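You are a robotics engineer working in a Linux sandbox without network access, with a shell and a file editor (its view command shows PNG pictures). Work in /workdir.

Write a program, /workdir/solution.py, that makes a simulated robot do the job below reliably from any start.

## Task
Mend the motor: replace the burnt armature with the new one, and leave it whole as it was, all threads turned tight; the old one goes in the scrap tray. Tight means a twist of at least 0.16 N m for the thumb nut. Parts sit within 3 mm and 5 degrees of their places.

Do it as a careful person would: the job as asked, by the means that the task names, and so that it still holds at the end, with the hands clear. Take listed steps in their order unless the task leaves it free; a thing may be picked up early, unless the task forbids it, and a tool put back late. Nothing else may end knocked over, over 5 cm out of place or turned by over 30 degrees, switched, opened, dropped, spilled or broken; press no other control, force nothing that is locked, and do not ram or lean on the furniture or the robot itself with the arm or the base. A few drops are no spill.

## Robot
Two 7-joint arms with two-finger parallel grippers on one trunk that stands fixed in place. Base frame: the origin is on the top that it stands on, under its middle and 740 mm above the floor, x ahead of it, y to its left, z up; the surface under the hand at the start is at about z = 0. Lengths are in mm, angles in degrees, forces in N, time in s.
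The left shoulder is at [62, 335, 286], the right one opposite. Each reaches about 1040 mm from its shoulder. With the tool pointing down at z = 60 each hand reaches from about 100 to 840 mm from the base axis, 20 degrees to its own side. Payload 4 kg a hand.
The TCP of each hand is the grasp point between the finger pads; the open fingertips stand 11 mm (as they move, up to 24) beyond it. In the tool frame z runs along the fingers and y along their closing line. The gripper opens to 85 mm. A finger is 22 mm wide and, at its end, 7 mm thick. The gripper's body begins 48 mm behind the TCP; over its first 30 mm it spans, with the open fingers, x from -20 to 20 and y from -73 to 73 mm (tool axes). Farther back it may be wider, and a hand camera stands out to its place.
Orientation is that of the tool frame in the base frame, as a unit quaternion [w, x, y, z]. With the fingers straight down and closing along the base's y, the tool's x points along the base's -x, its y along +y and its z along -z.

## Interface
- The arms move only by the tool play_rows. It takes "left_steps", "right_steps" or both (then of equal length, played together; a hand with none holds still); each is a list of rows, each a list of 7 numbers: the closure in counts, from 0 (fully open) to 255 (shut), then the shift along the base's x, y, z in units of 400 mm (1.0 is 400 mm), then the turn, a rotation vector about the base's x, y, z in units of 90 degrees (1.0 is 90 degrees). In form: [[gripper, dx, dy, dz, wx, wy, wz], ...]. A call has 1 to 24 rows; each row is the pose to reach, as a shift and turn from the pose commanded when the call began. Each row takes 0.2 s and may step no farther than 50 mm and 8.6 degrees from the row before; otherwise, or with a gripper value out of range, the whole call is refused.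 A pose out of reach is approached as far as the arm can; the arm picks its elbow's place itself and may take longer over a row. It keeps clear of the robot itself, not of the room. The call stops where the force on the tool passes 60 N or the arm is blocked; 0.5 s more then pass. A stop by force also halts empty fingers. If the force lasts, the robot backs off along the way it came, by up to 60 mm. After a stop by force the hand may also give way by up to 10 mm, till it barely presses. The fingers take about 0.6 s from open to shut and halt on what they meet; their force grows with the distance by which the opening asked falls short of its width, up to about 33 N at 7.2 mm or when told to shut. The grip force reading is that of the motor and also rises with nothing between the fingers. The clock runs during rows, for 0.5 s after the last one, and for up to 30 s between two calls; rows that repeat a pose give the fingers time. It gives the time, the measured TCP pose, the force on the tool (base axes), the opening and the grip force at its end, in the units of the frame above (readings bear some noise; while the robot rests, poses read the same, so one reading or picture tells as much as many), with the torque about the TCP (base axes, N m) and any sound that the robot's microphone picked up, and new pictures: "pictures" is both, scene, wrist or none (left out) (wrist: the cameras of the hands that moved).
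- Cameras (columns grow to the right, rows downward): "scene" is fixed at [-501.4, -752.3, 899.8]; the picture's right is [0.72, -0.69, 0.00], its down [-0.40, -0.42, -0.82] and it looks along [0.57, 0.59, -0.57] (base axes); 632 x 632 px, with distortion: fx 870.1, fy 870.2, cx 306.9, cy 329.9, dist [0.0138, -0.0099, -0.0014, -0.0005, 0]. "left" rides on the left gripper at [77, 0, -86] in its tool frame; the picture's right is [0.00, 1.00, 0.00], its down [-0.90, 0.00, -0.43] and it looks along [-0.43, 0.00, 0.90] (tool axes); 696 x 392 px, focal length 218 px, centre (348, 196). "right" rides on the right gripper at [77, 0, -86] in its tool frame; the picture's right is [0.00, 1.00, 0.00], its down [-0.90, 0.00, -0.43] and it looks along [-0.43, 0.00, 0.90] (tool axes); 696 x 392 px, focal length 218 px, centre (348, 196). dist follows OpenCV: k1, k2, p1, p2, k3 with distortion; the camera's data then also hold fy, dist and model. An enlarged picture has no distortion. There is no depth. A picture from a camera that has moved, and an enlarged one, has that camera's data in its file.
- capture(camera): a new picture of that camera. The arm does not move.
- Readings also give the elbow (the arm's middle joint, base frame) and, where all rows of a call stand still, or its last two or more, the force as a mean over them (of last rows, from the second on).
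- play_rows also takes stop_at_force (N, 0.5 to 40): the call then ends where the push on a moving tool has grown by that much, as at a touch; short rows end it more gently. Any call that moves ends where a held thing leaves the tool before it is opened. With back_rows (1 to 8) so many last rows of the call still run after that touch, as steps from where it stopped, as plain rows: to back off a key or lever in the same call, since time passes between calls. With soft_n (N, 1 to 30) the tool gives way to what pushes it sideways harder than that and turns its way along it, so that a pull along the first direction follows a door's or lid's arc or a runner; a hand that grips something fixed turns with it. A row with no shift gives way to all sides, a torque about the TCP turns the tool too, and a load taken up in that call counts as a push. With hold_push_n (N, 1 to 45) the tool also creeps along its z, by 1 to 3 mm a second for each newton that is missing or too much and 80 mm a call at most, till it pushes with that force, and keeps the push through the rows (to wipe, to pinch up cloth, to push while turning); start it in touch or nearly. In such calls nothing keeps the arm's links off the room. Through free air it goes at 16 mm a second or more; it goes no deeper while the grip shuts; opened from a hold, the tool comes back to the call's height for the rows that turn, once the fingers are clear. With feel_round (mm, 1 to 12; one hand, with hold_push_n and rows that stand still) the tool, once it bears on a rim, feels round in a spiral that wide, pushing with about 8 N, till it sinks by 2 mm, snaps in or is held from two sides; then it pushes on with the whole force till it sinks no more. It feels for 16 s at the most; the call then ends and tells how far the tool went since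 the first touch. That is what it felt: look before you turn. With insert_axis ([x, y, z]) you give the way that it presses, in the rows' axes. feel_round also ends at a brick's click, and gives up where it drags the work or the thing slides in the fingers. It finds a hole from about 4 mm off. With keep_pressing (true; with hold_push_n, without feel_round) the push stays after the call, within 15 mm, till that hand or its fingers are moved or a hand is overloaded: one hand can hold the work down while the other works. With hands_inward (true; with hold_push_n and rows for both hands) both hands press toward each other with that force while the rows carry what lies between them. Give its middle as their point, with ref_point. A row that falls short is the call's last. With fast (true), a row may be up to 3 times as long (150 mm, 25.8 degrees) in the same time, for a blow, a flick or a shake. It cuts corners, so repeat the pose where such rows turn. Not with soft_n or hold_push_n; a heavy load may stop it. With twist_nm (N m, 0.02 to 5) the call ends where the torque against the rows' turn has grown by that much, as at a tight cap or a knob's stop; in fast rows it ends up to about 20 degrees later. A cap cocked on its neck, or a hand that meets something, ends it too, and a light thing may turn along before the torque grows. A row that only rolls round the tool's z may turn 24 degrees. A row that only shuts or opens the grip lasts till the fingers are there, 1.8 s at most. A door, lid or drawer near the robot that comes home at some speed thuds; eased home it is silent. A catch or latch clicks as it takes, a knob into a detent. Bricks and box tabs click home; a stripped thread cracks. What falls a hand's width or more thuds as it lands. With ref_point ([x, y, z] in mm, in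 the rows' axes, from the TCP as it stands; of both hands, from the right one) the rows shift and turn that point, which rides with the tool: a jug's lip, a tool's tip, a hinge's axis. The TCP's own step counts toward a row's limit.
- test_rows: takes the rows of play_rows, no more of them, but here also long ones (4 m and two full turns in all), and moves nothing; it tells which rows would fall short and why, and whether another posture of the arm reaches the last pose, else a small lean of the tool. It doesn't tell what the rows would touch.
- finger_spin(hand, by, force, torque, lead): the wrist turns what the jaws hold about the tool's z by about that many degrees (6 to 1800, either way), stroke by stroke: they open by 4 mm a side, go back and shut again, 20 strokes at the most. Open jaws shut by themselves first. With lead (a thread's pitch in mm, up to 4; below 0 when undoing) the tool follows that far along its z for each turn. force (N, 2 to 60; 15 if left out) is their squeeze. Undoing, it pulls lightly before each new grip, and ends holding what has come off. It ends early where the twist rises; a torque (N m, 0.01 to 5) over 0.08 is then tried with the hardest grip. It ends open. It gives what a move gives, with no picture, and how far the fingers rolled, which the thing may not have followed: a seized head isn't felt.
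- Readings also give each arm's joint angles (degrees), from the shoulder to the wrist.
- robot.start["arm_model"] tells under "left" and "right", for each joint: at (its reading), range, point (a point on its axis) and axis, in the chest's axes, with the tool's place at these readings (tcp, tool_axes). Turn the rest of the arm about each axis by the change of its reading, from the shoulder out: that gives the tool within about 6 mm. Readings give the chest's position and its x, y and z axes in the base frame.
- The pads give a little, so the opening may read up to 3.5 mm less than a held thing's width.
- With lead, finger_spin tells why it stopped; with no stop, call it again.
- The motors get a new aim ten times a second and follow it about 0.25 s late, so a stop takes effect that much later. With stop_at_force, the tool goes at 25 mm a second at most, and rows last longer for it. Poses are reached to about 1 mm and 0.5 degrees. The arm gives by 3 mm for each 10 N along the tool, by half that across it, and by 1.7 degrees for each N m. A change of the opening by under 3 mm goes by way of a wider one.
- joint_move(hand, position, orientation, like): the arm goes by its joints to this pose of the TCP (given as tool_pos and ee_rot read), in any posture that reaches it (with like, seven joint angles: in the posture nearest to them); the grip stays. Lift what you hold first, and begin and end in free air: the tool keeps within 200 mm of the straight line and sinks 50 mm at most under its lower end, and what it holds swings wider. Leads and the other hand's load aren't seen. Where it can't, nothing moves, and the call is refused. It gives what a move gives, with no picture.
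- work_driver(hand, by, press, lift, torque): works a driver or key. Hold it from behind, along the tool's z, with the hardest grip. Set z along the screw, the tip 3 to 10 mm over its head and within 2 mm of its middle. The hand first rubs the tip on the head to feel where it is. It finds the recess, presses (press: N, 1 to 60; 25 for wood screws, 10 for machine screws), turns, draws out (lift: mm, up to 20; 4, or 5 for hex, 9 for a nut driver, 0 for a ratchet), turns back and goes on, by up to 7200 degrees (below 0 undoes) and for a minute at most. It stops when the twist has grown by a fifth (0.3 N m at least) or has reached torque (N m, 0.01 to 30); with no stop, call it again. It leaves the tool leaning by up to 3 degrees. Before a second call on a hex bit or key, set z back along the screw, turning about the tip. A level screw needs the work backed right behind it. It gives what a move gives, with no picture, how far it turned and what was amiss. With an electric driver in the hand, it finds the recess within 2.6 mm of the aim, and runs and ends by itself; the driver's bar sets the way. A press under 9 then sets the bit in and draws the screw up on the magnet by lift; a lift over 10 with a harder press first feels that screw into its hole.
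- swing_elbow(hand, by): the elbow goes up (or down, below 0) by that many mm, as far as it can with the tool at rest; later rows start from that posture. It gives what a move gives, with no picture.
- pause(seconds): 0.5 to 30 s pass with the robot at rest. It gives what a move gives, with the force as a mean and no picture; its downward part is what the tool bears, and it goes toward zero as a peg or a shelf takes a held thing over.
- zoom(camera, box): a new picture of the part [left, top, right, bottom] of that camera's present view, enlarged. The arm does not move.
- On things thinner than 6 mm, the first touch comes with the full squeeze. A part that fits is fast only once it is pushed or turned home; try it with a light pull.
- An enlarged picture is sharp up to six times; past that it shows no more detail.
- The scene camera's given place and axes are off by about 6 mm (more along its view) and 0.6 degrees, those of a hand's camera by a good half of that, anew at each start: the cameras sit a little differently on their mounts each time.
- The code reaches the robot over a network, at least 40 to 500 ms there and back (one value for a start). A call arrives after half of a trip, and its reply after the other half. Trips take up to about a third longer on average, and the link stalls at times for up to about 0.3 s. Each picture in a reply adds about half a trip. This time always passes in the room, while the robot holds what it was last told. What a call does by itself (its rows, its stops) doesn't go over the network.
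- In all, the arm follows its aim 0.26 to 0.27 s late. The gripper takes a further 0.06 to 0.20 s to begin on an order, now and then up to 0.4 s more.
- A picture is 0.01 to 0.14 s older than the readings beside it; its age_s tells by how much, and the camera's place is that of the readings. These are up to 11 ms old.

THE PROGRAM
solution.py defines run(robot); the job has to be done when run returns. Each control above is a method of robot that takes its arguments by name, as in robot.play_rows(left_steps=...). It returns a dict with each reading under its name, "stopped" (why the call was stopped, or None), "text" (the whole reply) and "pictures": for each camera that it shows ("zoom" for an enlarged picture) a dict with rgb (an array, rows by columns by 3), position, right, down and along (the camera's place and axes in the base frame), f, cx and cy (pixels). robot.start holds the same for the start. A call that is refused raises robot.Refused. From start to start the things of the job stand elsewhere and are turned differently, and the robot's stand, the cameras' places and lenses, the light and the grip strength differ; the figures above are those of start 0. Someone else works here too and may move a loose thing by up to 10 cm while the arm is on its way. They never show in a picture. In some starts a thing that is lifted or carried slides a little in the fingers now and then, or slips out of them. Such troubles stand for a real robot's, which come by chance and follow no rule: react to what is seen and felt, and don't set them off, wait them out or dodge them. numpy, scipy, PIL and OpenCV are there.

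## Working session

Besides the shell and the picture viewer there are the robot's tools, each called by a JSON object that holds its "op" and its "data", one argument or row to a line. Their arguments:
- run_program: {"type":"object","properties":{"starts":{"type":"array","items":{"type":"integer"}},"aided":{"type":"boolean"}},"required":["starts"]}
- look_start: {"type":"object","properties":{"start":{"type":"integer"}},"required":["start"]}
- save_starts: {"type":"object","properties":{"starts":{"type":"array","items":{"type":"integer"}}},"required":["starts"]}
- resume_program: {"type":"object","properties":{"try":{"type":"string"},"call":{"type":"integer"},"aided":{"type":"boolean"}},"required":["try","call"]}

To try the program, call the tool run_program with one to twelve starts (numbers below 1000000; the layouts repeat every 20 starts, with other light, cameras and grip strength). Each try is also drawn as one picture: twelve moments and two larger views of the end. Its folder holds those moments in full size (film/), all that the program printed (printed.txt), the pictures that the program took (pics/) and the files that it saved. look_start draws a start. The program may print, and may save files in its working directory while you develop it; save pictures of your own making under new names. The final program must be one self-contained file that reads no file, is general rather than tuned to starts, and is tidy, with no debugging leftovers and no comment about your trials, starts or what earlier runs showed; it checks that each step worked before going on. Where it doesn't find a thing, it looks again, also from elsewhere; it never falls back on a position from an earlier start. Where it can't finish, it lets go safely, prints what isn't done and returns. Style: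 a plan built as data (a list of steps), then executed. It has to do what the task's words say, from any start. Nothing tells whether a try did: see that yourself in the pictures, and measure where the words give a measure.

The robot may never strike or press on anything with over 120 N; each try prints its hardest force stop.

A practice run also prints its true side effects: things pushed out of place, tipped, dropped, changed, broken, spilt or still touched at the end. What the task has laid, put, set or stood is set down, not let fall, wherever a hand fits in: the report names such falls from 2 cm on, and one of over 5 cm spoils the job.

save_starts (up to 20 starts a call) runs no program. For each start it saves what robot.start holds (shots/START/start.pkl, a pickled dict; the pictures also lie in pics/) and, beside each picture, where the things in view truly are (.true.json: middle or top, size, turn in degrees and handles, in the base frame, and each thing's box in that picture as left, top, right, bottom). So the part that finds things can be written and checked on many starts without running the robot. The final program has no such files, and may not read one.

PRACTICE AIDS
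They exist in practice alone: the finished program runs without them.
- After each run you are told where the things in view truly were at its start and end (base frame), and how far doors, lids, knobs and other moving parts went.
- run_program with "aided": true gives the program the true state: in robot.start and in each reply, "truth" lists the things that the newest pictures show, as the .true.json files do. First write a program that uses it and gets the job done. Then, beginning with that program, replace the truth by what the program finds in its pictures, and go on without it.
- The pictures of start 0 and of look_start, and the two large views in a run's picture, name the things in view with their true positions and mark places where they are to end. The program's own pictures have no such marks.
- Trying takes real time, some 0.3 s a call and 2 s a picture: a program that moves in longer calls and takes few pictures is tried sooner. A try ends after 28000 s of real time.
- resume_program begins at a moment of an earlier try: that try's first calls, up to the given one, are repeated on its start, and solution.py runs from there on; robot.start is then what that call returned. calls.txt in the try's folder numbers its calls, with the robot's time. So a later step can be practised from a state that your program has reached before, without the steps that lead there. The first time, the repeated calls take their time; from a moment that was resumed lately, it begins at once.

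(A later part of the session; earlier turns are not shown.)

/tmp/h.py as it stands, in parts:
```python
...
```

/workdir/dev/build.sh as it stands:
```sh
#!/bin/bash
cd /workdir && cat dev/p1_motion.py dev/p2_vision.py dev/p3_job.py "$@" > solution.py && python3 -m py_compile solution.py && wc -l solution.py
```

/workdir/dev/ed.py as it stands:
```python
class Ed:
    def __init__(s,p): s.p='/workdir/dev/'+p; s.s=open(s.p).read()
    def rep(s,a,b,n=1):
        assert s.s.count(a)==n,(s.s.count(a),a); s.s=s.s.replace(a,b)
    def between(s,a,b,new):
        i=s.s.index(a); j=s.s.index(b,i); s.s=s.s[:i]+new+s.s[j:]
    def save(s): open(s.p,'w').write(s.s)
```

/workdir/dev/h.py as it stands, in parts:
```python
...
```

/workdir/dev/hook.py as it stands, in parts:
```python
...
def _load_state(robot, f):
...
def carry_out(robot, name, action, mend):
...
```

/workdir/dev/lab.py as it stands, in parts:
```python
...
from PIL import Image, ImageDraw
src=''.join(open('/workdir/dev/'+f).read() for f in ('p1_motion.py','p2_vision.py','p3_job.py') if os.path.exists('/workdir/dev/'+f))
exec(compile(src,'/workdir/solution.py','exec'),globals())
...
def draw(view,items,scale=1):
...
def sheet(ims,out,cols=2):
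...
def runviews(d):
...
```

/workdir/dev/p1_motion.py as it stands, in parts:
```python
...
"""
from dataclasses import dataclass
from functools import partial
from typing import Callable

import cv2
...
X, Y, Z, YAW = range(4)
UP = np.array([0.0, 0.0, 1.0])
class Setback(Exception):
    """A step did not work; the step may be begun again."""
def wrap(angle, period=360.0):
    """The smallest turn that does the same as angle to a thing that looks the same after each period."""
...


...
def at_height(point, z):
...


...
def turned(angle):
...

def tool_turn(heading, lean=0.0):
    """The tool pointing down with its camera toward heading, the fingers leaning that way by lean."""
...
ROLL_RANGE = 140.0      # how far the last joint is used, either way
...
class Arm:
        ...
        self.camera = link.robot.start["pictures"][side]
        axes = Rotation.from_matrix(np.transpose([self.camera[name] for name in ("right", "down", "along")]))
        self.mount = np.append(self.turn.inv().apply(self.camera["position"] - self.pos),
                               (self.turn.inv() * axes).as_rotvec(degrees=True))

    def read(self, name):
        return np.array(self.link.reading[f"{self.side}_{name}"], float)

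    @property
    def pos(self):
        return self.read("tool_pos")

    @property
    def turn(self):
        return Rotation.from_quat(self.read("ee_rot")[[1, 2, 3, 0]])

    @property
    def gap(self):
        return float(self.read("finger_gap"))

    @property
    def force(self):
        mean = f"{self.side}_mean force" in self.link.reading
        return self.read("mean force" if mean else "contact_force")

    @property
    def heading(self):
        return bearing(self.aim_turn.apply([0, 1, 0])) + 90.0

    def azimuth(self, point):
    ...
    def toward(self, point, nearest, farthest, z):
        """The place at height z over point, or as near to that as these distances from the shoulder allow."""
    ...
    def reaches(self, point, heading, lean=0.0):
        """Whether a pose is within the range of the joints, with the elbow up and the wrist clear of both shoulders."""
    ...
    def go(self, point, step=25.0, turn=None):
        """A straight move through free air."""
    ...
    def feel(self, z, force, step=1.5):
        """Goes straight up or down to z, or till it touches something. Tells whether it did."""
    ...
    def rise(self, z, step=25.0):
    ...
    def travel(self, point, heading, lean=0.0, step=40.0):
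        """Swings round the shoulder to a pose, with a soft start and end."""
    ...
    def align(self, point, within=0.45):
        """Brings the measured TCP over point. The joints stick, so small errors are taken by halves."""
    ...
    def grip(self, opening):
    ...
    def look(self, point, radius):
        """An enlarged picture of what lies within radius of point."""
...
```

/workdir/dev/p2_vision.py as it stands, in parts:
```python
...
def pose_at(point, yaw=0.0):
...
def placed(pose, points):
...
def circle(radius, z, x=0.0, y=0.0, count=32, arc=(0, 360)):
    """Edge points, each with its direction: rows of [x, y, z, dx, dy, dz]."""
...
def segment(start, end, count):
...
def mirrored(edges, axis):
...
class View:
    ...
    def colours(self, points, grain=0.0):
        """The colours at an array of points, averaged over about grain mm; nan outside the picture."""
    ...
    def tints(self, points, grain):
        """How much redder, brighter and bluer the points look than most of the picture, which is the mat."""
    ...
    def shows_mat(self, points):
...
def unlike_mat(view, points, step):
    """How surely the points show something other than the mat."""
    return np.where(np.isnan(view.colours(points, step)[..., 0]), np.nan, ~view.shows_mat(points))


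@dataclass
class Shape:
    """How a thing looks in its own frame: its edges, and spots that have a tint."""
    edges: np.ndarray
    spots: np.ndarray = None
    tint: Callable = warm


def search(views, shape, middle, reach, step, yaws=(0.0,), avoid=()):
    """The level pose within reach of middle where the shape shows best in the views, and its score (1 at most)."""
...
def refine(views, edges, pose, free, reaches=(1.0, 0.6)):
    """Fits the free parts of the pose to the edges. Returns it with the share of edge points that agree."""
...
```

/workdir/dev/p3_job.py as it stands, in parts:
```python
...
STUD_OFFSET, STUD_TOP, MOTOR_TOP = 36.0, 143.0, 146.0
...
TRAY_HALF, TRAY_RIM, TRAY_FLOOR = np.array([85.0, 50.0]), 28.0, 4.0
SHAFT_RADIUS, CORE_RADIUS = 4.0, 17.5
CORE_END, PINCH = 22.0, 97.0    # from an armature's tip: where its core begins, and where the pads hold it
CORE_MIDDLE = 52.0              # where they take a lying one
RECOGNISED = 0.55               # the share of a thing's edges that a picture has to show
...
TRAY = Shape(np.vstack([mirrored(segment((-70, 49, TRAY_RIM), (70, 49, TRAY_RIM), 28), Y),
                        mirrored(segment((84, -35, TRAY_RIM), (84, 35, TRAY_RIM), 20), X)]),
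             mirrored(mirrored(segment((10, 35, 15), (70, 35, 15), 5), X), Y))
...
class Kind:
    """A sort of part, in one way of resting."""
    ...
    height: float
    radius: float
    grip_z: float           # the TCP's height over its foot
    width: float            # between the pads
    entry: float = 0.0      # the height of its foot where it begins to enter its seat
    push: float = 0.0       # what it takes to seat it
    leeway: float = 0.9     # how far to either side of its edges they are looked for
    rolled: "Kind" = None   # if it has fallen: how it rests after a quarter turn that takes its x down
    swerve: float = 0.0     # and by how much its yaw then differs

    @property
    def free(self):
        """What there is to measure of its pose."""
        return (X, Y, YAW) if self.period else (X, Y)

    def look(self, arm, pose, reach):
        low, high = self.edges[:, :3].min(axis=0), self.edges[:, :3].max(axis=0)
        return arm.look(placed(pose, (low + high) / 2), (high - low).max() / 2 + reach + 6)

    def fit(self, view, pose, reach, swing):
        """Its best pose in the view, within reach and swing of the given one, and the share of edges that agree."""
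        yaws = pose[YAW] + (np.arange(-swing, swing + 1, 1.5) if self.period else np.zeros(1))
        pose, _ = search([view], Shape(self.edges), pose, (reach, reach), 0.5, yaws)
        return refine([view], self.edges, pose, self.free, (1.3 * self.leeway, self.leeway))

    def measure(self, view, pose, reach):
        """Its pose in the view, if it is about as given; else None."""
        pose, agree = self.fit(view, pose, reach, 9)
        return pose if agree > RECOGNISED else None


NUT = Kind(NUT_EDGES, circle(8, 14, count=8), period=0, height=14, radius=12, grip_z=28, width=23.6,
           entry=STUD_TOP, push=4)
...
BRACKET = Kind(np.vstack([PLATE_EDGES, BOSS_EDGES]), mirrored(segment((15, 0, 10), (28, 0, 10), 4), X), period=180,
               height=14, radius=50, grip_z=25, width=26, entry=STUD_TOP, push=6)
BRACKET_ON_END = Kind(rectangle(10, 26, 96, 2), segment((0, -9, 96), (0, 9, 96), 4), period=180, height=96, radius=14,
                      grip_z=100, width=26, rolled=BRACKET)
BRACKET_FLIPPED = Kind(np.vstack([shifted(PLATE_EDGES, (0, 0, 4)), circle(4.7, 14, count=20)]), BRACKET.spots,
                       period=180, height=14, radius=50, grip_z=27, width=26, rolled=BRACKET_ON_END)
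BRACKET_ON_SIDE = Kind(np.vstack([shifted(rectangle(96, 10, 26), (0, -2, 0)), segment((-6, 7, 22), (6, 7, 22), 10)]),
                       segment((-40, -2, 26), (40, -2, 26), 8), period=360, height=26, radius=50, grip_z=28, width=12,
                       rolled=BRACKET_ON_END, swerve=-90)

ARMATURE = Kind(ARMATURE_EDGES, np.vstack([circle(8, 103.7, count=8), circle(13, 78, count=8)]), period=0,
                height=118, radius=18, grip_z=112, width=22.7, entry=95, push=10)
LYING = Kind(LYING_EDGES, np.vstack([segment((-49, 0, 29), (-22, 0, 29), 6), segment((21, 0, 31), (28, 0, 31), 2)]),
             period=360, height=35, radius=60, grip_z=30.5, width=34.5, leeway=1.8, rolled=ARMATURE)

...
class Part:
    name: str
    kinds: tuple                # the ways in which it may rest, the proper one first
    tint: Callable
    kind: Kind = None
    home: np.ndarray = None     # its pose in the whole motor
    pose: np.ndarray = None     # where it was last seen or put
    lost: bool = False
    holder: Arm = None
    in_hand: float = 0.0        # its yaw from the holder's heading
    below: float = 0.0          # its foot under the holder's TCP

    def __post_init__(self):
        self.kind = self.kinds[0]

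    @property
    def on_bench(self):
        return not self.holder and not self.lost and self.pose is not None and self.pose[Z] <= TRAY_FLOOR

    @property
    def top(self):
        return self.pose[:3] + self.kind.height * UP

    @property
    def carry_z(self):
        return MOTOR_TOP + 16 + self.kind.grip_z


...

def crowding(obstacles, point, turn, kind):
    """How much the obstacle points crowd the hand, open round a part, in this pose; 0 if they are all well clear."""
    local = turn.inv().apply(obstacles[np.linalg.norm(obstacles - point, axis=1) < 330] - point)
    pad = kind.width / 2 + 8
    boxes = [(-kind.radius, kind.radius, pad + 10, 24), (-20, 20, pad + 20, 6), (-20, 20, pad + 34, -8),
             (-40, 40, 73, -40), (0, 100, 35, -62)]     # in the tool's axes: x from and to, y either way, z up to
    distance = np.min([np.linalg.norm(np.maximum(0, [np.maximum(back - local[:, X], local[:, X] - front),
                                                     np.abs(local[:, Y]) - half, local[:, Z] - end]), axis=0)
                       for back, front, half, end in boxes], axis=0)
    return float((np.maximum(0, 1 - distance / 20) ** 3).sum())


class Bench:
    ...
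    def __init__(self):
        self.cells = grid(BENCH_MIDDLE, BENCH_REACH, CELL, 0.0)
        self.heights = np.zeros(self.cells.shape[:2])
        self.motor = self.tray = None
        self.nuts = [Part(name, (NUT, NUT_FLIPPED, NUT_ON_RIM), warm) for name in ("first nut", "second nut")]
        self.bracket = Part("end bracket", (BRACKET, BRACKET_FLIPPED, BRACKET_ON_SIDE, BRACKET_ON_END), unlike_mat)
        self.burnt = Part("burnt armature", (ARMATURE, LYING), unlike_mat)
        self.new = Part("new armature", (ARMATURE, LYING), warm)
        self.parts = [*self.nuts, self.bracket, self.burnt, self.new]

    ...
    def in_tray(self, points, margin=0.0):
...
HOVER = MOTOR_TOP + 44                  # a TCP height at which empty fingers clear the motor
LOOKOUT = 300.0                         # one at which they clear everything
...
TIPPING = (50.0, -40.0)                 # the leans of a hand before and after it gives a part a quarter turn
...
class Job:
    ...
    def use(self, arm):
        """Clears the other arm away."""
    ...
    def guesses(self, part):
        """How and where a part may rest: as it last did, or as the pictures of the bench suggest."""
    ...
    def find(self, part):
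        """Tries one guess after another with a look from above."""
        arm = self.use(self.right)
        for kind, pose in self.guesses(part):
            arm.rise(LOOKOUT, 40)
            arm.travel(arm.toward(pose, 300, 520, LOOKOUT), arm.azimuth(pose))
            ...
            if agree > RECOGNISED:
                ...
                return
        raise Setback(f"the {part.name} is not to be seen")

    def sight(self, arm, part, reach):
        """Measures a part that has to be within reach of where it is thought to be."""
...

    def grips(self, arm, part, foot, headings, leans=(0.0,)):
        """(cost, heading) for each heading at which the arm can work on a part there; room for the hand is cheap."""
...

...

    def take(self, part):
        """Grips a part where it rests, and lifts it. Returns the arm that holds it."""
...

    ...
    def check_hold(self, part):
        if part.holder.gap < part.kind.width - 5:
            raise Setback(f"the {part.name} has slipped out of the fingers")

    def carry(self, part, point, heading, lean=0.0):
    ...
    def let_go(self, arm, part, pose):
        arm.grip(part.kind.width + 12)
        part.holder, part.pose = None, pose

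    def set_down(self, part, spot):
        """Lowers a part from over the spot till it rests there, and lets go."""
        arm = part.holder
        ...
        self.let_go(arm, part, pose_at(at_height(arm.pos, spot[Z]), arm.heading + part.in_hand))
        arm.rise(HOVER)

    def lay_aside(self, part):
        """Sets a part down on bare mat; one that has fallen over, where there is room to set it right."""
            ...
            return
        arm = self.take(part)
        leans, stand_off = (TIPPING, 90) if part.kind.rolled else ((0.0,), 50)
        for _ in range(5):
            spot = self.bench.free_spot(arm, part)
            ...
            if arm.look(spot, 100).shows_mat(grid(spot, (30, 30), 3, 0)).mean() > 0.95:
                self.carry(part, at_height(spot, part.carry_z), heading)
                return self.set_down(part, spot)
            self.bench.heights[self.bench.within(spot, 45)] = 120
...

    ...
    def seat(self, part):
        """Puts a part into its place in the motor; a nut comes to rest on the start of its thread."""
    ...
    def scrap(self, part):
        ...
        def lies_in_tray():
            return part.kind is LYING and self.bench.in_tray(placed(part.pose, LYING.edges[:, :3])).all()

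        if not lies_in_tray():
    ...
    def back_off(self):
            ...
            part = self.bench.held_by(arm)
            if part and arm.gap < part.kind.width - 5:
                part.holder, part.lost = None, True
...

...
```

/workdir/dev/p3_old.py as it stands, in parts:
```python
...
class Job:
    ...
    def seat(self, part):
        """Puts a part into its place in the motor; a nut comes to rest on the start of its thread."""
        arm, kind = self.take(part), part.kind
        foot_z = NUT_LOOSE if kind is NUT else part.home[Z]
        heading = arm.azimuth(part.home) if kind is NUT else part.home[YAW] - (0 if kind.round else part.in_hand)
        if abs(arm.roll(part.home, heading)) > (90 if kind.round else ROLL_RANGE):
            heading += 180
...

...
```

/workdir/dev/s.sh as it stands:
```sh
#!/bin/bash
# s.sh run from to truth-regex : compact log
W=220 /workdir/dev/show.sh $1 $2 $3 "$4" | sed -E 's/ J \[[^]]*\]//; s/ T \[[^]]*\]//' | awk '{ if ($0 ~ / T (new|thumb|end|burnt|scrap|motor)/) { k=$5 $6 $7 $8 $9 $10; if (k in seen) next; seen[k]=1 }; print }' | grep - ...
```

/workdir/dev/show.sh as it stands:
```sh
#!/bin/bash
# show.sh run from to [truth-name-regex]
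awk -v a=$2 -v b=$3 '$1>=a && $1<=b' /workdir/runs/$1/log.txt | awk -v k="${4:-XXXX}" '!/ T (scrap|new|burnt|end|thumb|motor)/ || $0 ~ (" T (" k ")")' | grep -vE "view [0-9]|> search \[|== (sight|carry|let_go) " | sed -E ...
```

View /tmp/a.png

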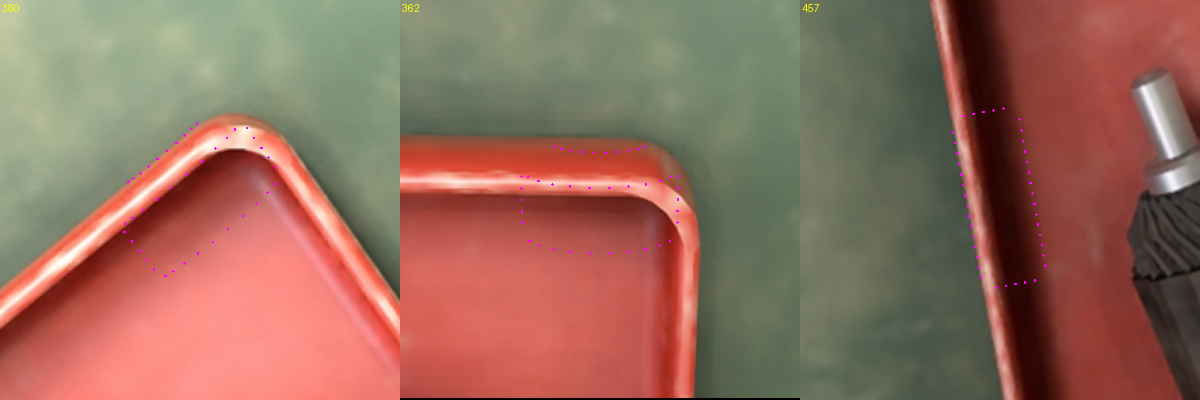

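```bash
cd /workdir && cat > /tmp/b.py <<'E'
exec(open('/workdir/dev/h.py').read())
import re
rows=[]
for d in sorted(glob.glob('/workdir/runs/017_*')+glob.glob('/workdir/runs/036_*')+glob.glob('/workdir/runs/026_*')):
    if not os.path.exists(d+'/views.pkl'): continue
    L=open(d+'/log.txt').read().split('\n')
    tr={}
    for l in L:
        m=re.match(r'\s*(\d+)\s+\S+\s+T (thumb nut|end bracket|scrap tray|new armature) \[([^\]]*)\] (\S+) (\S+)',l)
        if m: tr.setdefault(m[2],[]).append((int(m[1]),np.array(eval('['+m[3]+']')),float(m[4]),float(m[5])))
    try: vs=runviews(d)
    except Exception as e: print(d,e); continue
    vs=[v for v in vs if abs(v.tcp[2]-340)<3 and v.n>100][:3]
    if not vs: continue
    out={}
    for name,ls in tr.items():
        for v in vs:
            c=[t for t in ls if abs(t[0]-v.n)<12 and t[1][2]<20 and t[3]==0]
            for t in c[:3]:
                if name=='thumb nut': P=placed(pose_at(at_height(t[1],0)),NUT.spots[:,:3])
                elif name=='end bracket': P=placed(pose_at(at_height(t[1],0),t[2]),mirrored(mirrored(segment((15,0,10),(28,0,10),4),X),Y)[:,:3]*[1,1,1]); P=placed(pose_at(at_height(t[1],0),t[2]),circle(9.5,14,count=8)[:,:3])
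                elif name=='scrap tray': P=placed(pose_at(at_height(t[1],0),t[2]+90),np.vstack([TRAY.spots,TRAY.edges])[:,:3])
                else: continue
                r,g,b=v.tints(P[None],1.5)
                if np.isfinite(r).all(): out.setdefault(name,[]).append(np.c_[r[0],g[0],b[0]])
    print(d[-11:],*['%s r%s b%s g%s'%(k[:5],np.percentile(np.vstack(x)[:,0],[10,90]).round(2),np.percentile(np.vstack(x)[:,2],[10,90]).round(2),np.percentile(np.vstack(x)[:,1],[10,90]).round(1)) for k,x in sorted(out.items())],sep=' | ')
E
python3 /tmp/b.py
```

```text
017_start40 | end b r[0.1 0.2] b[-0.04  0.16] g[0.  0.7] | scrap r[0.27 0.7 ] b[0.03 0.15] g[-0.3  0.2] | thumb r[0.16 0.41] b[-1.37 -0.07] g[-0.1  0.8]
017_start42 | end b r[0.16 0.21] b[-0.01  0.13] g[0.3 0.8] | scrap r[0.39 0.68] b[0.05 0.14] g[-0.3  0.2] | thumb r[0.26 0.44] b[-1.44 -0.68] g[-0.1  0.8]
017_start43 | end b r[0.16 0.22] b[-0.    0.15] g[0.3 0.8] | scrap r[0.43 0.7 ] b[0.07 0.14] g[-0.3  0.2] | thumb r[0.27 0.45] b[-1.41 -0.71] g[-0.1  0.8]
017_start44 | end b r[0.16 0.26] b[-0.09  0.16] g[0.2 0.7] | scrap r[0.29 0.68] b[0.04 0.13] g[-0.4  0.3] | thumb r[0.19 0.42] b[-1.36 -0.27] g[-0.1  0.9]
017_start45 | end b r[0.15 0.25] b[-0.06  0.15] g[0.1 0.5] | scrap r[0.42 0.62] b[0.06 0.12] g[-0.3  0.2] | thumb r[0.11 0.42] b[-1.3   0.11] g[-0.1  0.8]
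017_start47 | end b r[0.16 0.21] b[-0.    0.13] g[0.2 0.8] | scrap r[0.35 0.64] b[0.07 0.15] g[-0.2  0.3] | thumb r[0.19 0.42] b[-1.14 -0.12] g[-0.1  0.8]
017_start48 | end b r[0.16 0.21] b[0.01 0.11] g[0.3 0.8] | scrap r[0.41 0.69] b[0.06 0.14] g[-0.2  0.1] | thumb r[0.28 0.44] b[-1.3  -0.71] g[-0.1  0.7]
017_start49 | end b r[0.14 0.2 ] b[-0.07  0.13] g[0.1 0.7] | scrap r[0.32 0.67] b[0.04 0.13] g[-0.2  0.2] | thumb r[0.17 0.43] b[-1.37 -0.2 ] g[-0.2  0.7]
017_start50 | end b r[0.15 0.41] b[-0.72  0.13] g[-0.2  0.1] | scrap r[0.39 0.73] b[0.02 0.14] g[-0.3  0.2] | thumb r[0.19 0.42] b[-1.41 -0.5 ] g[-0.2  0.8]
017_start51 | end b r[0.15 0.21] b[-0.01  0.12] g[0.  0.8] | scrap r[0.42 0.78] b[0.05 0.14] g[-0.4  0.2] | thumb r[0.16 0.4 ] b[-1.26 -0.09] g[-0.1  1. ]
017_start54 | end b r[0.12 0.25] b[-0.09  0.14] g[-0.   0.8] | scrap r[0.33 0.73] b[0.03 0.14] g[-0.4  0.2] | thumb r[0.12 0.44] b[-1.47 -0.34] g[-0.1  0.9]
026_start60 | end b r[0.16 0.21] b[0.03 0.15] g[0.3 0.8] | scrap r[0.41 0.72] b[0.07 0.17] g[-0.1  0.3] | thumb r[0.14 0.2 ] b[-0.34  0.12] g[0.6 0.9]
026_start62 | end b r[0.11 0.21] b[-0.08  0.19] g[0.2 0.7] | scrap r[0.17 0.61] b[0.03 0.14] g[-0.1  0.3] | thumb r[0.11 0.41] b[-1.25  0.22] g[-0.   0.7]
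026_start64 | scrap r[0.3  0.66] b[0.07 0.15] g[-0.2  0.3] | thumb r[0.17 0.41] b[-1.14  0.16] g[0.  0.9]
026_start65 | scrap r[0.39 0.67] b[0.06 0.12] g[-0.4  0.2] | thumb r[0.12 0.41] b[-1.23  0.2 ] g[-0.1  0.8]
026_start66 | end b r[0.14 0.21] b[-0.1   0.13] g[0.4 0.7] | scrap r[0.2  0.63] b[0.03 0.12] g[-0.2  0.2] | thumb r[0.12 0.43] b[-1.14  0.08] g[-0.   0.9]
026_start67 | scrap r[0.22 0.7 ] b[0.04 0.14] g[-0.2  0.3] | thumb r[0.19 0.46] b[-1.47  0.17] g[-0.1  0.9]
026_start68 | end b r[0.16 0.23] b[-0.07  0.14] g[0.2 0.9] | scrap r[0.32 0.74] b[0.05 0.14] g[-0.3  0.2] | thumb r[0.14 0.42] b[-1.26  0.1 ] g[-0.1  1. ]
026_start71 | scrap r[0.25 0.67] b[0.04 0.15] g[-0.3  0. ]
036_start74 | end b r[0.08 0.12] b[-0.03  0.15] g[0.4 0.6] | scrap r[0.19 0.66] b[0.03 0.11] g[-0.3  0.2] | thumb r[0.08 0.43] b[-1.39  0.17] g[-0.1  0.5]
036_start75 | end b r[0.1  0.13] b[0.08 0.17] g[0.6 0.8] | scrap r[0.45 0.76] b[0.03 0.1 ] g[-0.4  0.2] | thumb r[0.12 0.43] b[-1.43 -0.09] g[-0.1  0.8]
036_start76 | end b r[0.14 0.18] b[0.05 0.15] g[0.3 0.8] | scrap r[0.39 0.71] b[0.07 0.14] g[-0.2  0.2] | thumb r[0.13 0.43] b[-1.33  0.04] g[-0.1  0.9]
036_start77 | end b r[0.14 0.2 ] b[-0.    0.18] g[0.2 0.8] | scrap r[0.42 0.68] b[0.05 0.12] g[-0.4  0.2] | thumb r[0.17 0.43] b[-1.33  0.14] g[-0.1  0.8]
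036_start78 | end b r[0.14 0.31] b[-0.3   0.15] g[-0.1  0.5] | scrap r[0.32 0.73] b[0.04 0.15] g[-0.3  0.3] | thumb r[0.12 0.39] b[-1.38  0.13] g[-0.1  1. ]
036_start79 | scrap r[0.32 0.76] b[0.02 0.1 ] g[-0.4  0.2] | thumb r[0.14 0.42] b[-1.28  0.16] g[-0.   0.9]
036_start80 | end b r[0.14 0.25] b[-0.17  0.16] g[0.1 0.8] | scrap r[0.22 0.75] b[0.02 0.14] g[-0.2  0.2] | thumb r[0.15 0.39] b[-1.3   0.14] g[-0.1  0.9]
036_start81 | end b r[0.12 0.23] b[0.01 0.14] g[0.2 0.7] | scrap r[0.22 0.71] b[0.01 0.12] g[-0.3  0.1] | thumb r[0.11 0.4 ] b[-1.13 -0.05] g[0.  0.7]
```

```bash
cd /workdir && cp dev/p3_job.py dev/p3_036.py
python3 - <<'E'
import sys; sys.path.insert(0,'dev')
from ed import Ed
e=Ed('p2_vision.py')
e.rep('''    return np.where(np.isnan(view.colours(points, step)[..., 0]), np.nan, ~view.shows_mat(points))
''','''    return np.where(np.isnan(view.colours(points, step)[..., 0]), np.nan, ~view.shows_mat(points))


def brass(view, points, step):
    return np.clip((-view.tints(points, step)[2] - 0.1) / 0.3, 0, 1)


def steel(view, points, step):
    return unlike_mat(view, points, step) * np.clip((0.4 - view.tints(points, step)[0]) / 0.1, 0, 1)
''')
e.save()
e=Ed('p1_motion.py')
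e.rep("from dataclasses import dataclass\n","from dataclasses import dataclass, field\n")
e.save()
e=Ed('p3_job.py')
e.rep('''    swerve: float = 0.0     # and by how much its yaw then differs
''','''    swerve: float = 0.0     # and by how much its yaw then differs
    ends: dict = field(default_factory=dict)    # other places along its x to grip it by, with their widths
''')
e.rep('''    def fit(self, view, pose, reach, swing):
        """Its best pose in the view, within reach and swing of the given one, and the share of edges that agree."""''',
'''    def fit(self, views, pose, reach, swing):
        """Its best pose in the views, within reach and swing of the given one, and the share of edges that agree."""''')
e.rep('''        pose, _ = search([view], Shape(self.edges), pose, (reach, reach), 0.5, yaws)
        return refine([view], self.edges,''','''        pose, _ = search(views, Shape(self.edges), pose, (reach, reach), 0.5, yaws)
        return refine(views, self.edges,''')
e.rep("pose, agree = self.fit(view, pose, reach, 9)","pose, agree = self.fit([view], pose, reach, 9)")
e.rep("width=26, entry=STUD_TOP, push=6)","width=26, entry=STUD_TOP, push=6, ends={-36: 26, 36: 26})")
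e.rep("grip_z=27, width=26, rolled=BRACKET_ON_END)","grip_z=27, width=26, rolled=BRACKET_ON_END,\n                       ends=BRACKET.ends)")
e.rep("rolled=BRACKET_ON_END, swerve=-90)","rolled=BRACKET_ON_END, swerve=-90, ends={-36: 10, 36: 10})")
e.rep("leeway=1.8, rolled=ARMATURE)","leeway=1.8, rolled=ARMATURE,\n             ends={CORE_MIDDLE - PINCH: ARMATURE.width, CORE_MIDDLE - 8: 2 * SHAFT_RADIUS})")
e.rep('''    below: float = 0.0          # its foot under the holder's TCP
''','''    below: float = 0.0          # its foot under the holder's TCP
    along: float = 0.0          # where along its x it is gripped
    barred: list = field(default_factory=list)      # such places where the hand has met something
''')
e.rep('''    @property
    def carry_z(self):
        return MOTOR_TOP + 16 + self.kind.grip_z
''','''    @property
    def carry_z(self):
        return MOTOR_TOP + 16 + self.kind.grip_z

    @property
    def width(self):
        return self.kind.ends.get(self.along, self.kind.width)

    @property
    def handle(self):
        """The point at the height of its foot that lies under the grip."""
        return placed(self.pose, [self.along, 0, 0])
''')
e.rep('''def crowding(obstacles, point, turn, kind):''','''def crowding(obstacles, point, turn, kind, along=0.0):''')
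e.rep("    pad = kind.width / 2 + 8\n","    pad = kind.ends.get(along, kind.width) / 2 + 8\n")
e.rep("NUT_ON_RIM), warm)","NUT_ON_RIM), brass)")
e.rep("BRACKET_ON_END), unlike_mat)","BRACKET_ON_END), steel)")
e.between('''        """Tries one guess after another with a look from above."""''','''        raise Setback(f"the {part.name} is not to be seen")''',
'''        """Tries one guess after another with two looks from above."""
        arm = self.use(self.right)
        for kind, pose in self.guesses(part):
            views, kinds = [], part.kinds if pose[Z] <= TRAY_FLOOR else [kind]
            arm.rise(LOOKOUT, 40)
            for roll in (-30, 30):
                arm.travel(arm.toward(pose, 300, 520, LOOKOUT), arm.azimuth(pose) + roll)
                views.append(kind.look(arm, pose, 12))
            pose, agree, kind = max(((*kind.fit(views, pose, 12, kind.period / 2), kind) for kind in kinds),
                                    key=lambda fit: fit[1])
            if agree > RECOGNISED:
                part.kind, part.pose, part.lost, part.barred = kind, pose, False, []
                return
''')
e.between('''    def grips(self, arm, part''','''    def take(self, part):''',
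'''    def grips(self, arm, part, foot, headings, leans=(0.0,), along=0.0):
        """(cost, heading) for each heading at which the arm can work on a part there; room for the hand is cheap."""
        obstacles, point = self.bench.obstacles(part), foot[:3] + part.kind.grip_z * UP
        return [(sum(crowding(obstacles, point, tool_turn(heading, lean), part.kind, along) for lean in leans)
                 + abs(arm.roll(point, heading)) / 400, heading) for heading in headings
                if all(arm.reaches(at_height(point, z), heading, lean) for z in (point[Z], HOVER) for lean in leans)
                and arm.reaches(at_height(point, part.carry_z), heading)]

    def roomy_heading(self, arm, part, foot, headings, leans=(0.0,)):
        choices = self.grips(arm, part, foot, headings, leans)
        if not choices:
            raise Setback(f"the place for the {part.name} is out of reach")
        return min(choices)[1]

    def best_grip(self, part, leans):
        """The cost, heading, arm and place along the part of the best grip on it.

        What is in the motor is gripped across the studs; what lies against something may be taken by an end.
        """
        headings = part.pose[YAW] + np.arange(0, 360, 15 if part.on_bench and not part.kind.period else 180)
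        ends = part.kind.ends if part.on_bench and leans != TIPPING else {}
        choices = [(np.inf, None, None, 0.0)]
        for arm, along in product((self.right, self.left), (0.0, *ends)):
            for cost, heading in self.grips(arm, part, placed(part.pose, [along, 0, 0]), headings, leans, along):
                cost += 4 * bool(along) + 20 * part.barred.count(along)
                if part.kind is BRACKET:
                    cost += 2 * (abs(arm.roll(part.home, heading + part.home[YAW] - part.pose[YAW])) > ROLL_RANGE)
                if arm is self.left:
                    cost += 1000 if part is self.bench.burnt else 1
                choices.append((cost, heading, arm, along))
        return min(choices, key=lambda choice: choice[0])

    def approach(self, part, leans=(0.0,)):
        """Brings the better placed hand over a part, square to it. Returns its arm."""
        _, heading, arm, part.along = self.best_grip(part, leans)
        if not arm:
            raise Setback(f"the {part.name} is out of reach")
        self.use(arm).rise(HOVER)
        arm.opening = part.width + 16
        arm.travel(at_height(part.handle, HOVER), heading)
        self.sight(arm, part, 12)
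        twist = wrap(part.pose[YAW] - arm.heading, 180) if part.kind.period else 0.0
        arm.go(at_height(part.handle, HOVER), turn=turned(twist) * arm.aim_turn)
        return arm

    def descend(self, arm, part, z):
        if arm.feel(z, 6.0, 4.0):
            part.barred.append(part.along)
            raise Setback(f"the hand met something at the {part.name}")

    def shut_on(self, arm, part):
        arm.grip(0)
        if abs(arm.gap - part.width) > 3:
            raise Setback(f"the fingers closed to {arm.gap:.0f} mm on the {part.name}")

    def reach_round(self, part):
        """Brings open fingers down round a part, looking as they go. Returns their arm."""
        arm = self.approach(part)
        self.descend(arm, part, part.top[Z] + 32)
        arm.align(part.handle, 1.5)
        self.sight(arm, part, 4)
        self.descend(arm, part, part.pose[Z] + part.kind.grip_z)
        if not part.along:
            self.sight(arm, part, 4)
        arm.align(part.handle)
        arm.grip(part.width + 4)
        return arm

''')
e.rep("if part.holder.gap < part.kind.width - 5:","if part.holder.gap < part.width - 5:")
e.rep('''        arm.grip(part.kind.width + 12)
        part.holder, part.pose = None, pose''','''        arm.grip(part.width + 12)
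        part.holder, part.pose, part.barred = None, pose, []''')
e.between('''        """Lowers a part from over the spot''','''        arm.rise(HOVER)

    def lay_aside''','''        """Lowers a part onto the spot till it rests there, and lets go."""
        arm = part.holder
        part.pose = pose_at(spot, arm.heading + part.in_hand)
        arm.go(at_height(part.handle, arm.aim[Z]))
        arm.go(part.handle + (part.below + 20) * UP)
        self.check_hold(part)
        if not arm.feel(spot[Z] + part.below - 8, 3.0) or arm.pos[Z] > spot[Z] + part.below + 16:
            raise Setback(f"the {part.name} did not come to rest")
        self.let_go(arm, part, part.pose)
''')
e.rep('''                self.carry(part, at_height(spot, part.carry_z), heading)
                return self.set_down(part, spot)''','''                return self.set_down(part, spot)''')
e.rep('''        arm = self.take(part)
        kind = part.kind
        goal =''','''        arm, kind = self.take(part), part.kind
        if part.along:
            return self.seat(part)
        goal =''')
e.rep("if part and arm.gap < part.kind.width - 5:","if part and arm.gap < part.width - 5:")
e.save()
e=Ed('p1_motion.py')
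e.rep("from functools import partial\n","from functools import partial\nfrom itertools import product\n")
e.save()
E
grep -n "kind.width\|part.pose = goal" dev/p3_job.py
```

```text
133:        return self.kind.ends.get(self.along, self.kind.width)
174:    pad = kind.ends.get(along, kind.width) / 2 + 8
578:        part.pose = goal
```

```bash
cd /workdir && python3 - <<'E'
import sys; sys.path.insert(0,'dev')
from ed import Ed
e=Ed('p3_job.py')
e.rep('''        if part.along:
            return self.seat(part)
''','''        if part.along:
            self.lay_aside(part)
            arm = self.take(part)
''')
e.rep('''            return part.kind is LYING and self.bench.in_tray(placed(part.pose, LYING.edges[:, :3])).all()
''','''            outline = placed(part.pose, LYING.edges[:, :3])
            return part.on_bench and part.kind is LYING and self.bench.in_tray(outline).all()
''')
e.rep("# such places where the hand has met something","# (along, heading) of grips at which the hand met something")
e.rep('''                cost += 4 * bool(along) + 20 * part.barred.count(along)
''','''                cost += 4 * bool(along) + sum(20 for place, way in part.barred
                                              if place == along and abs(wrap(heading - way, 180)) < 40)
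''')
e.rep("part.barred.append(part.along)","part.barred.append((part.along, arm.heading))")
e.save()
E
cat dev/t_roll2.py | head -20; ls runs/036_start75 runs/036_start78 runs/036_start74; grep -nE "####|SLIP|found|!! (seat|take)" runs/036_start75/log.txt | tail -14 | cut -c1-140; sed -n 220,228p runs/036_start75/calls.txt | cut -c1-150
```

```text
def _variant(part, name, **changes):
    k = Kind(**{**vars(part.kind), **changes}); _KN[k] = name; part.kind = k
def _step(job, part, f):
    was = _KN[part.kind]
    try: f(); note = ""
    except Setback as e:
        note = str(e)
        try: job.recover()
        except Setback as e2: note += " / " + str(e2); part.lost = False
    print(_ST["n"], was, "->", _KN[part.kind], _r(part.pose, 0), _truth(job, part.name if "nut" not in part.name else "nut", part.pose), note)
def _forget(job, part):
    part.pose = None; part.kind = part.kinds[0]; _step(job, part, lambda: job.find(part))
def _right(job, part):
    for _ in range(3):
        if part.kind.rolled: _step(job, part, lambda: job.roll_over(part))
def run(robot):
    job = _load_state(robot, "/workdir/runs/028_start73/state_143.pkl"); b = job.bench
    for part in b.nuts:
        part.home[:] = part.home
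runs/036_start74:
calls.txt
film
film.png
log.txt
pics
printed.txt
solution.py
state_10.pkl
state_103.pkl
state_133.pkl
state_141.pkl
state_172.pkl
state_175.pkl
state_183.pkl
state_210.pkl
state_23.pkl
state_238.pkl
state_314.pkl
state_35.pkl
state_379.pkl
state_48.pkl
state_95.pkl
views.pkl

runs/036_start75:
calls.txt
film
film.png
log.txt
pics
printed.txt
solution.py
state_10.pkl
state_126.pkl
state_134.pkl
state_152.pkl
state_155.pkl
state_163.pkl
state_193.pkl
state_23.pkl
state_262.pkl
state_35.pkl
state_45.pkl
state_92.pkl
state_99.pkl
views.pkl

runs/036_start78:
calls.txt
film
film.png
log.txt
pics
printed.txt
solution.py
state_10.pkl
state_114.pkl
state_121.pkl
state_157.pkl
state_161.pkl
state_169.pkl
state_197.pkl
state_217.pkl
state_23.pkl
state_260.pkl
state_35.pkl
state_45.pkl
state_87.pkl
views.pkl
1809: 208  546.0 ## SLIP ('new armature', np.False_) [305.7, -114.6, 274.0]
1819: 209  548.4 !! seat Setback('the new armature has slipped out of the fingers')
1943: 223  580.6    found new armature LYING [286.2, -46.2, 0.0, -77.5]
2017: 230  598.0 !! take Setback('the hand met something at the new armature')
2019: 230  598.0 !! seat Setback('the hand met something at the new armature')
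2103: 238  614.6 !! take Setback('the hand met something at the new armature')
2105: 238  614.6 !! seat Setback('the hand met something at the new armature')
2189: 246  631.3 !! take Setback('the hand met something at the new armature')
2191: 246  631.3 !! seat Setback('the hand met something at the new armature')
2275: 254  648.0 !! take Setback('the hand met something at the new armature')
2277: 254  648.0 !! seat Setback('the hand met something at the new armature')
2361: 262  664.8 !! take Setback('the hand met something at the new armature')
2363: 262  664.8 !! seat Setback('the hand met something at the new armature')
2364: 262  664.8 #### STEP let go safely
220 556.3 s play_rows
221 560.0 s joint_move
222 562.5 s play_rows
223 562.7 s zoom
224 565.2 s play_rows
225 565.4 s zoom
226 567.7 s play_rows
227 567.9 s zoom
228 580.6 s play_rows
```

```bash
cd /workdir && sed -n 212,220p runs/036_start75/calls.txt; cat > dev/t_res.py <<'E'

_RES = ("/workdir/runs/036_start75/state_193.pkl", ["new"], "put the new armature in", "put the end bracket on")
def run(robot):
    job = _load_state(robot, _RES[0]); b = job.bench
    for a in (job.left, job.right): a.aim, a.aim_turn, a.opening = a.pos, a.turn, a.gap
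    for p in b.parts:
        if any(n in p.name for n in _RES[1]): p.lost = True
    plan = job.plan(); names = [p[0] for p in plan]
    carry_out(robot, "recover", job.recover, job.back_off)
    for name, step, *arguments in plan[names.index(_RES[2]):names.index(_RES[3])]:
        print(name, carry_out(robot, name, partial(step, *arguments), job.recover))
E
dev/build.sh dev/hook.py dev/t_res.py
```

```text
212 548.4 s play_rows
213 550.1 s pause
214 550.3 s capture
215 550.6 s capture
216 552.1 s play_rows
217 553.1 s play_rows
218 554.6 s play_rows
219 554.8 s zoom
220 556.3 s play_rows
1407 solution.py
```

{"op": "resume_program", "data": {
  "try": "036_start75",
  "call": 217,
  "aided": true
}}

```text
start 75: the program ran to its end; ended at 730 s after 100 calls; force stops 0; side effects: mr armature is still touched; picture: runs/037_start75/film.png
truly, at the start (base frame, mm): new armature middle [307.0, -123.0, 59.0], turned -29.0 degrees; end bracket middle [200.0, 40.0, 129.0], turned -90.0 degrees; thumb nut middle [200.0, 76.0, 139.0], turned -90.0 degrees; thumb nut middle [200.0, 4.0, 139.0], turned -90.0 degrees; burnt armature middle [200.0, 40.0, 75.0], turned -90.0 degrees; scrap tray top [349.0, 30.0, 4.0], turned -168.0 degrees; motor leaflet middle [554.0, -65.0, 133.0], turned -92.0 degrees; scrap tray middle [349.0, 30.0, 14.0], turned -168.0 degrees; wooden armature block middle [210.0, -115.0, 14.0], turned -90.0 degrees; drill motor middle [350.0, 405.0, 53.0], turned 90.0 degrees; planet carrier middle [270.0, 365.0, 28.0], turned 140.0 degrees
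truly, at the end (base frame, mm): new armature middle [284.0, -39.0, 17.0], turned 13.0 degrees; end bracket middle [235.0, 185.0, 7.0], turned -109.0 degrees; thumb nut middle [341.0, -250.0, 7.0], turned 2.0 degrees; thumb nut middle [326.0, 165.0, 7.0], turned -87.0 degrees; burnt armature middle [363.0, 25.0, 21.0], turned -179.0 degrees; scrap tray top [349.0, 30.0, 4.0], turned -168.0 degrees; wooden armature block middle [210.0, -115.0, 14.0], turned -90.0 degrees; scrap tray middle [349.0, 30.0, 14.0], turned -168.0 degrees; motor leaflet middle [554.0, -65.0, 133.0], turned -92.0 degrees; drill motor middle [350.0, 405.0, 53.0], turned 90.0 degrees; gearbox leaflet middle [549.0, 580.0, 133.0], turned -90.0 degrees; planet carrier middle [270.0, 365.0, 28.0], turned 140.0 degrees; thrust washer middle [270.0, 445.0, 27.0], turned 90.0 degrees; wooden parts board middle [270.0, 405.0, 28.0], turned -90.0 degrees; output spindle middle [190.0, 445.0, 43.0], turned 90.0 degrees; planet carrier middle [190.0, 365.0, 28.0], turned 115.0 degrees
put the new armature in: the fingers closed to 15 mm on the new armature
put the new armature in: the fingers closed to 16 mm on the new armature
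put the new armature in: the fingers closed to 16 mm on the new armature
put the new armature in: the fingers closed to 16 mm on the new armature
put the new armature in: the fingers closed to 16 mm on the new armature
put the new armature in: the fingers closed to 16 mm on the new armature
put the new armature in False
```

```bash
cd /workdir && dev/s.sh 037_start75 1 32 "new arm" | head -70; cat > /tmp/a.py <<'E'
exec(open('/workdir/dev/h.py').read())
vs=runviews('/workdir/runs/037_start75')
print([(v.n,v.tcp.round()) for v in vs][:14])
ims=[draw(v,[(np.array([286.2,-46.2,0,-77.5]),LYING.edges)],1).resize((500,500)) for v in vs if 12<v.n<30][:4]
sheet(ims,'/tmp/a.png',4)
E
python3 /tmp/a.py
```

```text
 1 554.3 pause r 0 [201.2, 38.9, 301.5] F [-0.4, 0.6, 0.1] gap 34.6 0.0 
 1 554.3 T new armature [284, -39, 17] 12.0 90
 1 554.3 #### STEP recover
 1 554.3 == recover []
 1 554.3 == find ['new armature']
 2 557.9 r 14 [304.7, -121.4, 298.9] F [0.1, 0.4, 0.2] gap 34.6 0.0 
 4 561.1 r 11 [305.5, -120.9, 298.6] F [-0.6, -0.1, -0.6] gap 34.6 0.1 
 5 561.1 > refine [[295.08, -123.42, 0, 0], 0.03]
 5 561.1 > refine [[303.48, -112.14, 0, -81.78], 0.13]
 6 563.1 r 3 [305.1, -122.4, 379.8] F [0.2, -0.1, 0.3] gap 34.6 0.0 
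 7 566.4 joint r 0 [463.9, -401.4, 379.6] F [-0.1, 0.8, 0.4] gap 34.6 0.0 
 8 569.0 r 9 [309.3, -250, 341] F [-0.5, 0, -0.5] gap 34.6 0.1 
 10 571.8 r 8 [251.8, -48.2, 342] F [0, 0.4, -0.1] gap 34.6 0.2 
 12 574.4 r 7 [251.6, 151.6, 340.6] F [0.5, 0.2, 0.1] gap 34.6 0.0 
 14 586.9 r 8 [285.5, -46.1, 299.7] F [0.5, 0, 0.5] gap 34.6 0.1 
 16 590.2 r 11 [286.8, -45.5, 299.7] F [0.9, 0.4, 0.9] gap 34.6 0.1 
 17 590.2 > refine [[290.54, -45.42, 0, -78], 0.24]
 17 590.2 > refine [[286.03, -46.15, 0, -77.69], 0.87]
 17 590.2 found new armature LYING [286, -46.1, 0, -77.7]
 17 590.2 #### STEP put the new armature in
 17 590.2 == seat ['new armature']
 17 590.2 == roll_over ['new armature']
 17 590.2 == best_grip ['new armature', '']
 17 590.2 == best_grip ['new armature', '']
 18 592.4 r 4 [295.2, -88.8, 188.1] F [0.1, -0.4, -0.2] gap 23.9 0.1 
 19 592.4 > refine [[286.52, -46.45, 0, -78.03], 1]
 20 593.8 r 1 [296.3, -90.2, 188.7] F [1.1, -0.5, -0.1] gap 23.9 0.1 
 20 593.8 == descend ['right', 'new armature', '']
 21 599.3 r 24 6.0 [296.1, -91.3, 94.1] F [-0.3, -0.2, -0.8] gap 23.9 0.0 
 22 601.4 r 7 6.0 [295.7, -90.3, 66] F [-0.4, 0.2, -0.2] gap 23.9 0.0 
 23 601.4 > refine [[286.42, -46.53, 0, -78.12], 0.99]
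 23 601.4 == descend ['right', 'new armature', '']
 24 604.6 r 10 6.0 [296.3, -90.1, 30.6] F [-0.1, -0.1, -0.7] gap 23.9 0.1 
 25 605.5 r 1 [296.4, -88.9, 31.7] F [-0.4, 0.7, -0.3] gap 23.9 0.1 
 26 606.5 r 1 [294.5, -91, 30.9] F [0.4, -0.3, 0.6] gap 23.9 0.0 
 27 607.4 r 1 [295.3, -89.4, 31.1] F [-1.1, 0.1, -0.7] gap 23.9 0.0 
 28 608.6 r 1 [295.3, -89.5, 31.2] F [-0.8, -0.5, 0.9] gap 15.3 10.6 
 28 608.6 == shut_on ['right', 'new armature']
 29 609.5 r 1 [295.3, -89.5, 31.2] F [0.9, 0, 0.4] gap 15.3 32.7 
 29 609.5 !! shut_on Setback('the fingers closed to 15 mm on the new armature')
 29 609.5 == recover []
 30 610.9 r 1 [295.3, -89.5, 31.1] F [-1.2, -0.4, -0.6] gap 34.7 0.0 
 31 614.8 r 16 [295.4, -88.4, 189.7] F [-0.6, -0.8, -1.4] gap 34.7 0.1 
 31 614.8 == seat ['new armature']
 31 614.8 == roll_over ['new armature']
 31 614.8 == best_grip ['new armature', '']
 31 614.8 == best_grip ['new armature', '']
 32 616.0 r 2 [295.8, -88.7, 189.8] F [-1.4, 0.2, 1.1] gap 23.9 0.0 
[(3, array([ 305., -121.,  299.])), (5, array([ 306., -121.,  299.])), (9, array([ 309., -250.,  341.])), (11, array([252., -48., 342.])), (13, array([252., 152., 341.])), (15, array([286., -46., 300.])), (17, array([287., -46., 300.])), (19, array([295., -89., 188.])), (23, array([296., -90.,  66.])), (33, array([296., -89., 190.])), (37, array([296., -90.,  67.])), (44, array([296., -89., 190.])), (48, array([295., -90.,  67.])), (59, array([295., -89., 190.]))]
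```

View /tmp/a.png

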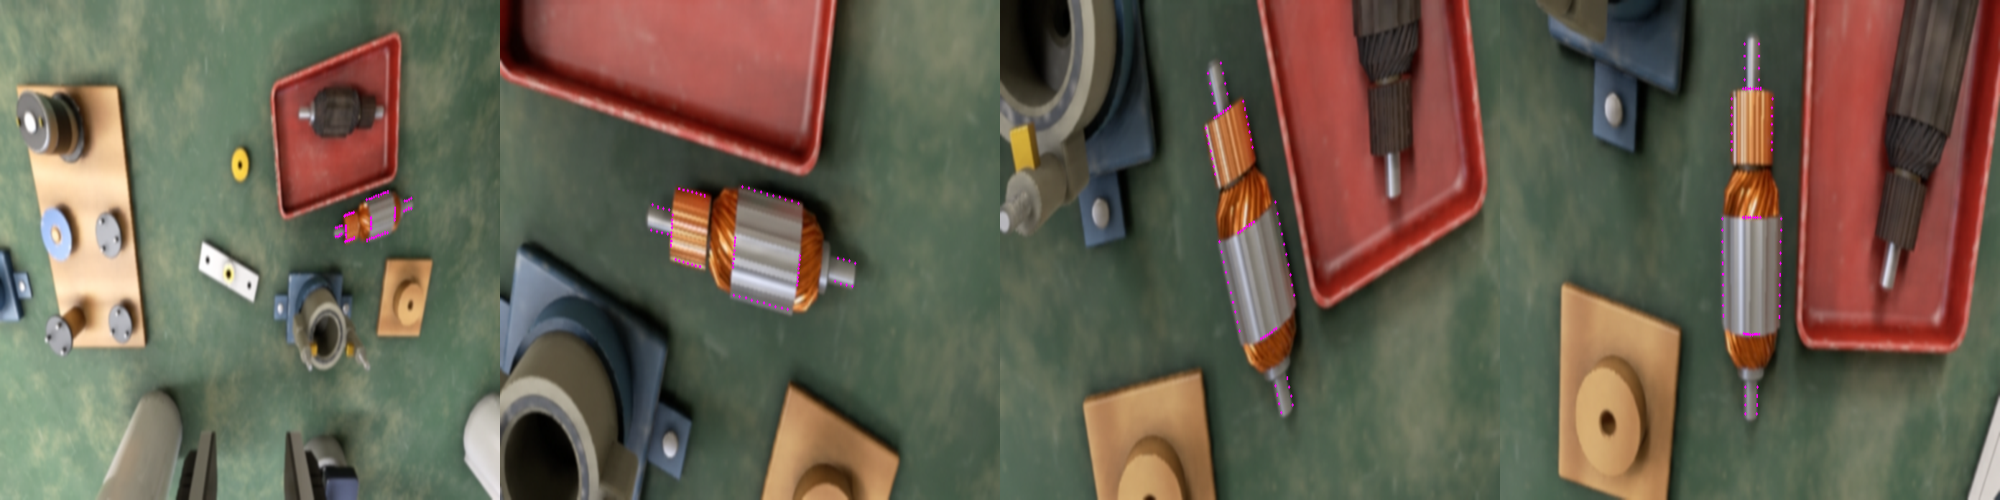

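```bash
cd /workdir && sed -i 's/CORE_MIDDLE - 8: 2 \* SHAFT_RADIUS/CORE_MIDDLE - 2: 2 * SHAFT_RADIUS/' dev/p3_job.py && dev/build.sh dev/hook.py dev/t_res.py
```

```text
1407 solution.py
```

{"op": "resume_program", "data": {
  "try": "036_start75",
  "call": 217,
  "aided": true
}}

```text
start 75: the program ran to its end; ended at 767 s after 124 calls; force stops 0; side effects: mr armature on the floor; mr burnt is still touched; picture: runs/038_start75/film.png
truly, at the start (base frame, mm): new armature middle [307.0, -123.0, 59.0], turned -29.0 degrees; end bracket middle [200.0, 40.0, 129.0], turned -90.0 degrees; thumb nut middle [200.0, 76.0, 139.0], turned -90.0 degrees; thumb nut middle [200.0, 4.0, 139.0], turned -90.0 degrees; burnt armature middle [200.0, 40.0, 75.0], turned -90.0 degrees; scrap tray top [349.0, 30.0, 4.0], turned -168.0 degrees; motor leaflet middle [554.0, -65.0, 133.0], turned -92.0 degrees; scrap tray middle [349.0, 30.0, 14.0], turned -168.0 degrees; wooden armature block middle [210.0, -115.0, 14.0], turned -90.0 degrees; drill motor middle [350.0, 405.0, 53.0], turned 90.0 degrees; planet carrier middle [270.0, 365.0, 28.0], turned 140.0 degrees
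truly, at the end (base frame, mm): new armature middle [-427.0, 185.0, -723.0], turned 95.0 degrees; end bracket middle [235.0, 185.0, 7.0], turned -109.0 degrees; thumb nut middle [341.0, -250.0, 7.0], turned 2.0 degrees; thumb nut middle [326.0, 165.0, 7.0], turned -87.0 degrees; burnt armature middle [148.0, 44.0, 178.0], turned 86.0 degrees; scrap tray top [349.0, 30.0, 4.0], turned -168.0 degrees; wooden armature block middle [210.0, -115.0, 14.0], turned -90.0 degrees; scrap tray middle [349.0, 30.0, 14.0], turned -168.0 degrees; drill motor middle [350.0, 405.0, 53.0], turned 90.0 degrees; gearbox leaflet middle [549.0, 580.0, 133.0], turned -90.0 degrees; planet carrier middle [190.0, 365.0, 28.0], turned 115.0 degrees; planet carrier middle [270.0, 365.0, 28.0], turned 140.0 degrees; thrust washer middle [270.0, 445.0, 27.0], turned 90.0 degrees; wooden parts board middle [270.0, 405.0, 28.0], turned -90.0 degrees; output spindle middle [190.0, 445.0, 43.0], turned 90.0 degrees
put the new armature in: what the right hand held has slipped out
put the new armature in: the hand met something at the new armature
put the new armature in: no bare place was found
put the new armature in: no bare place was found
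put the new armature in: no bare place was found
put the new armature in: no bare place was found
put the new armature in False
```

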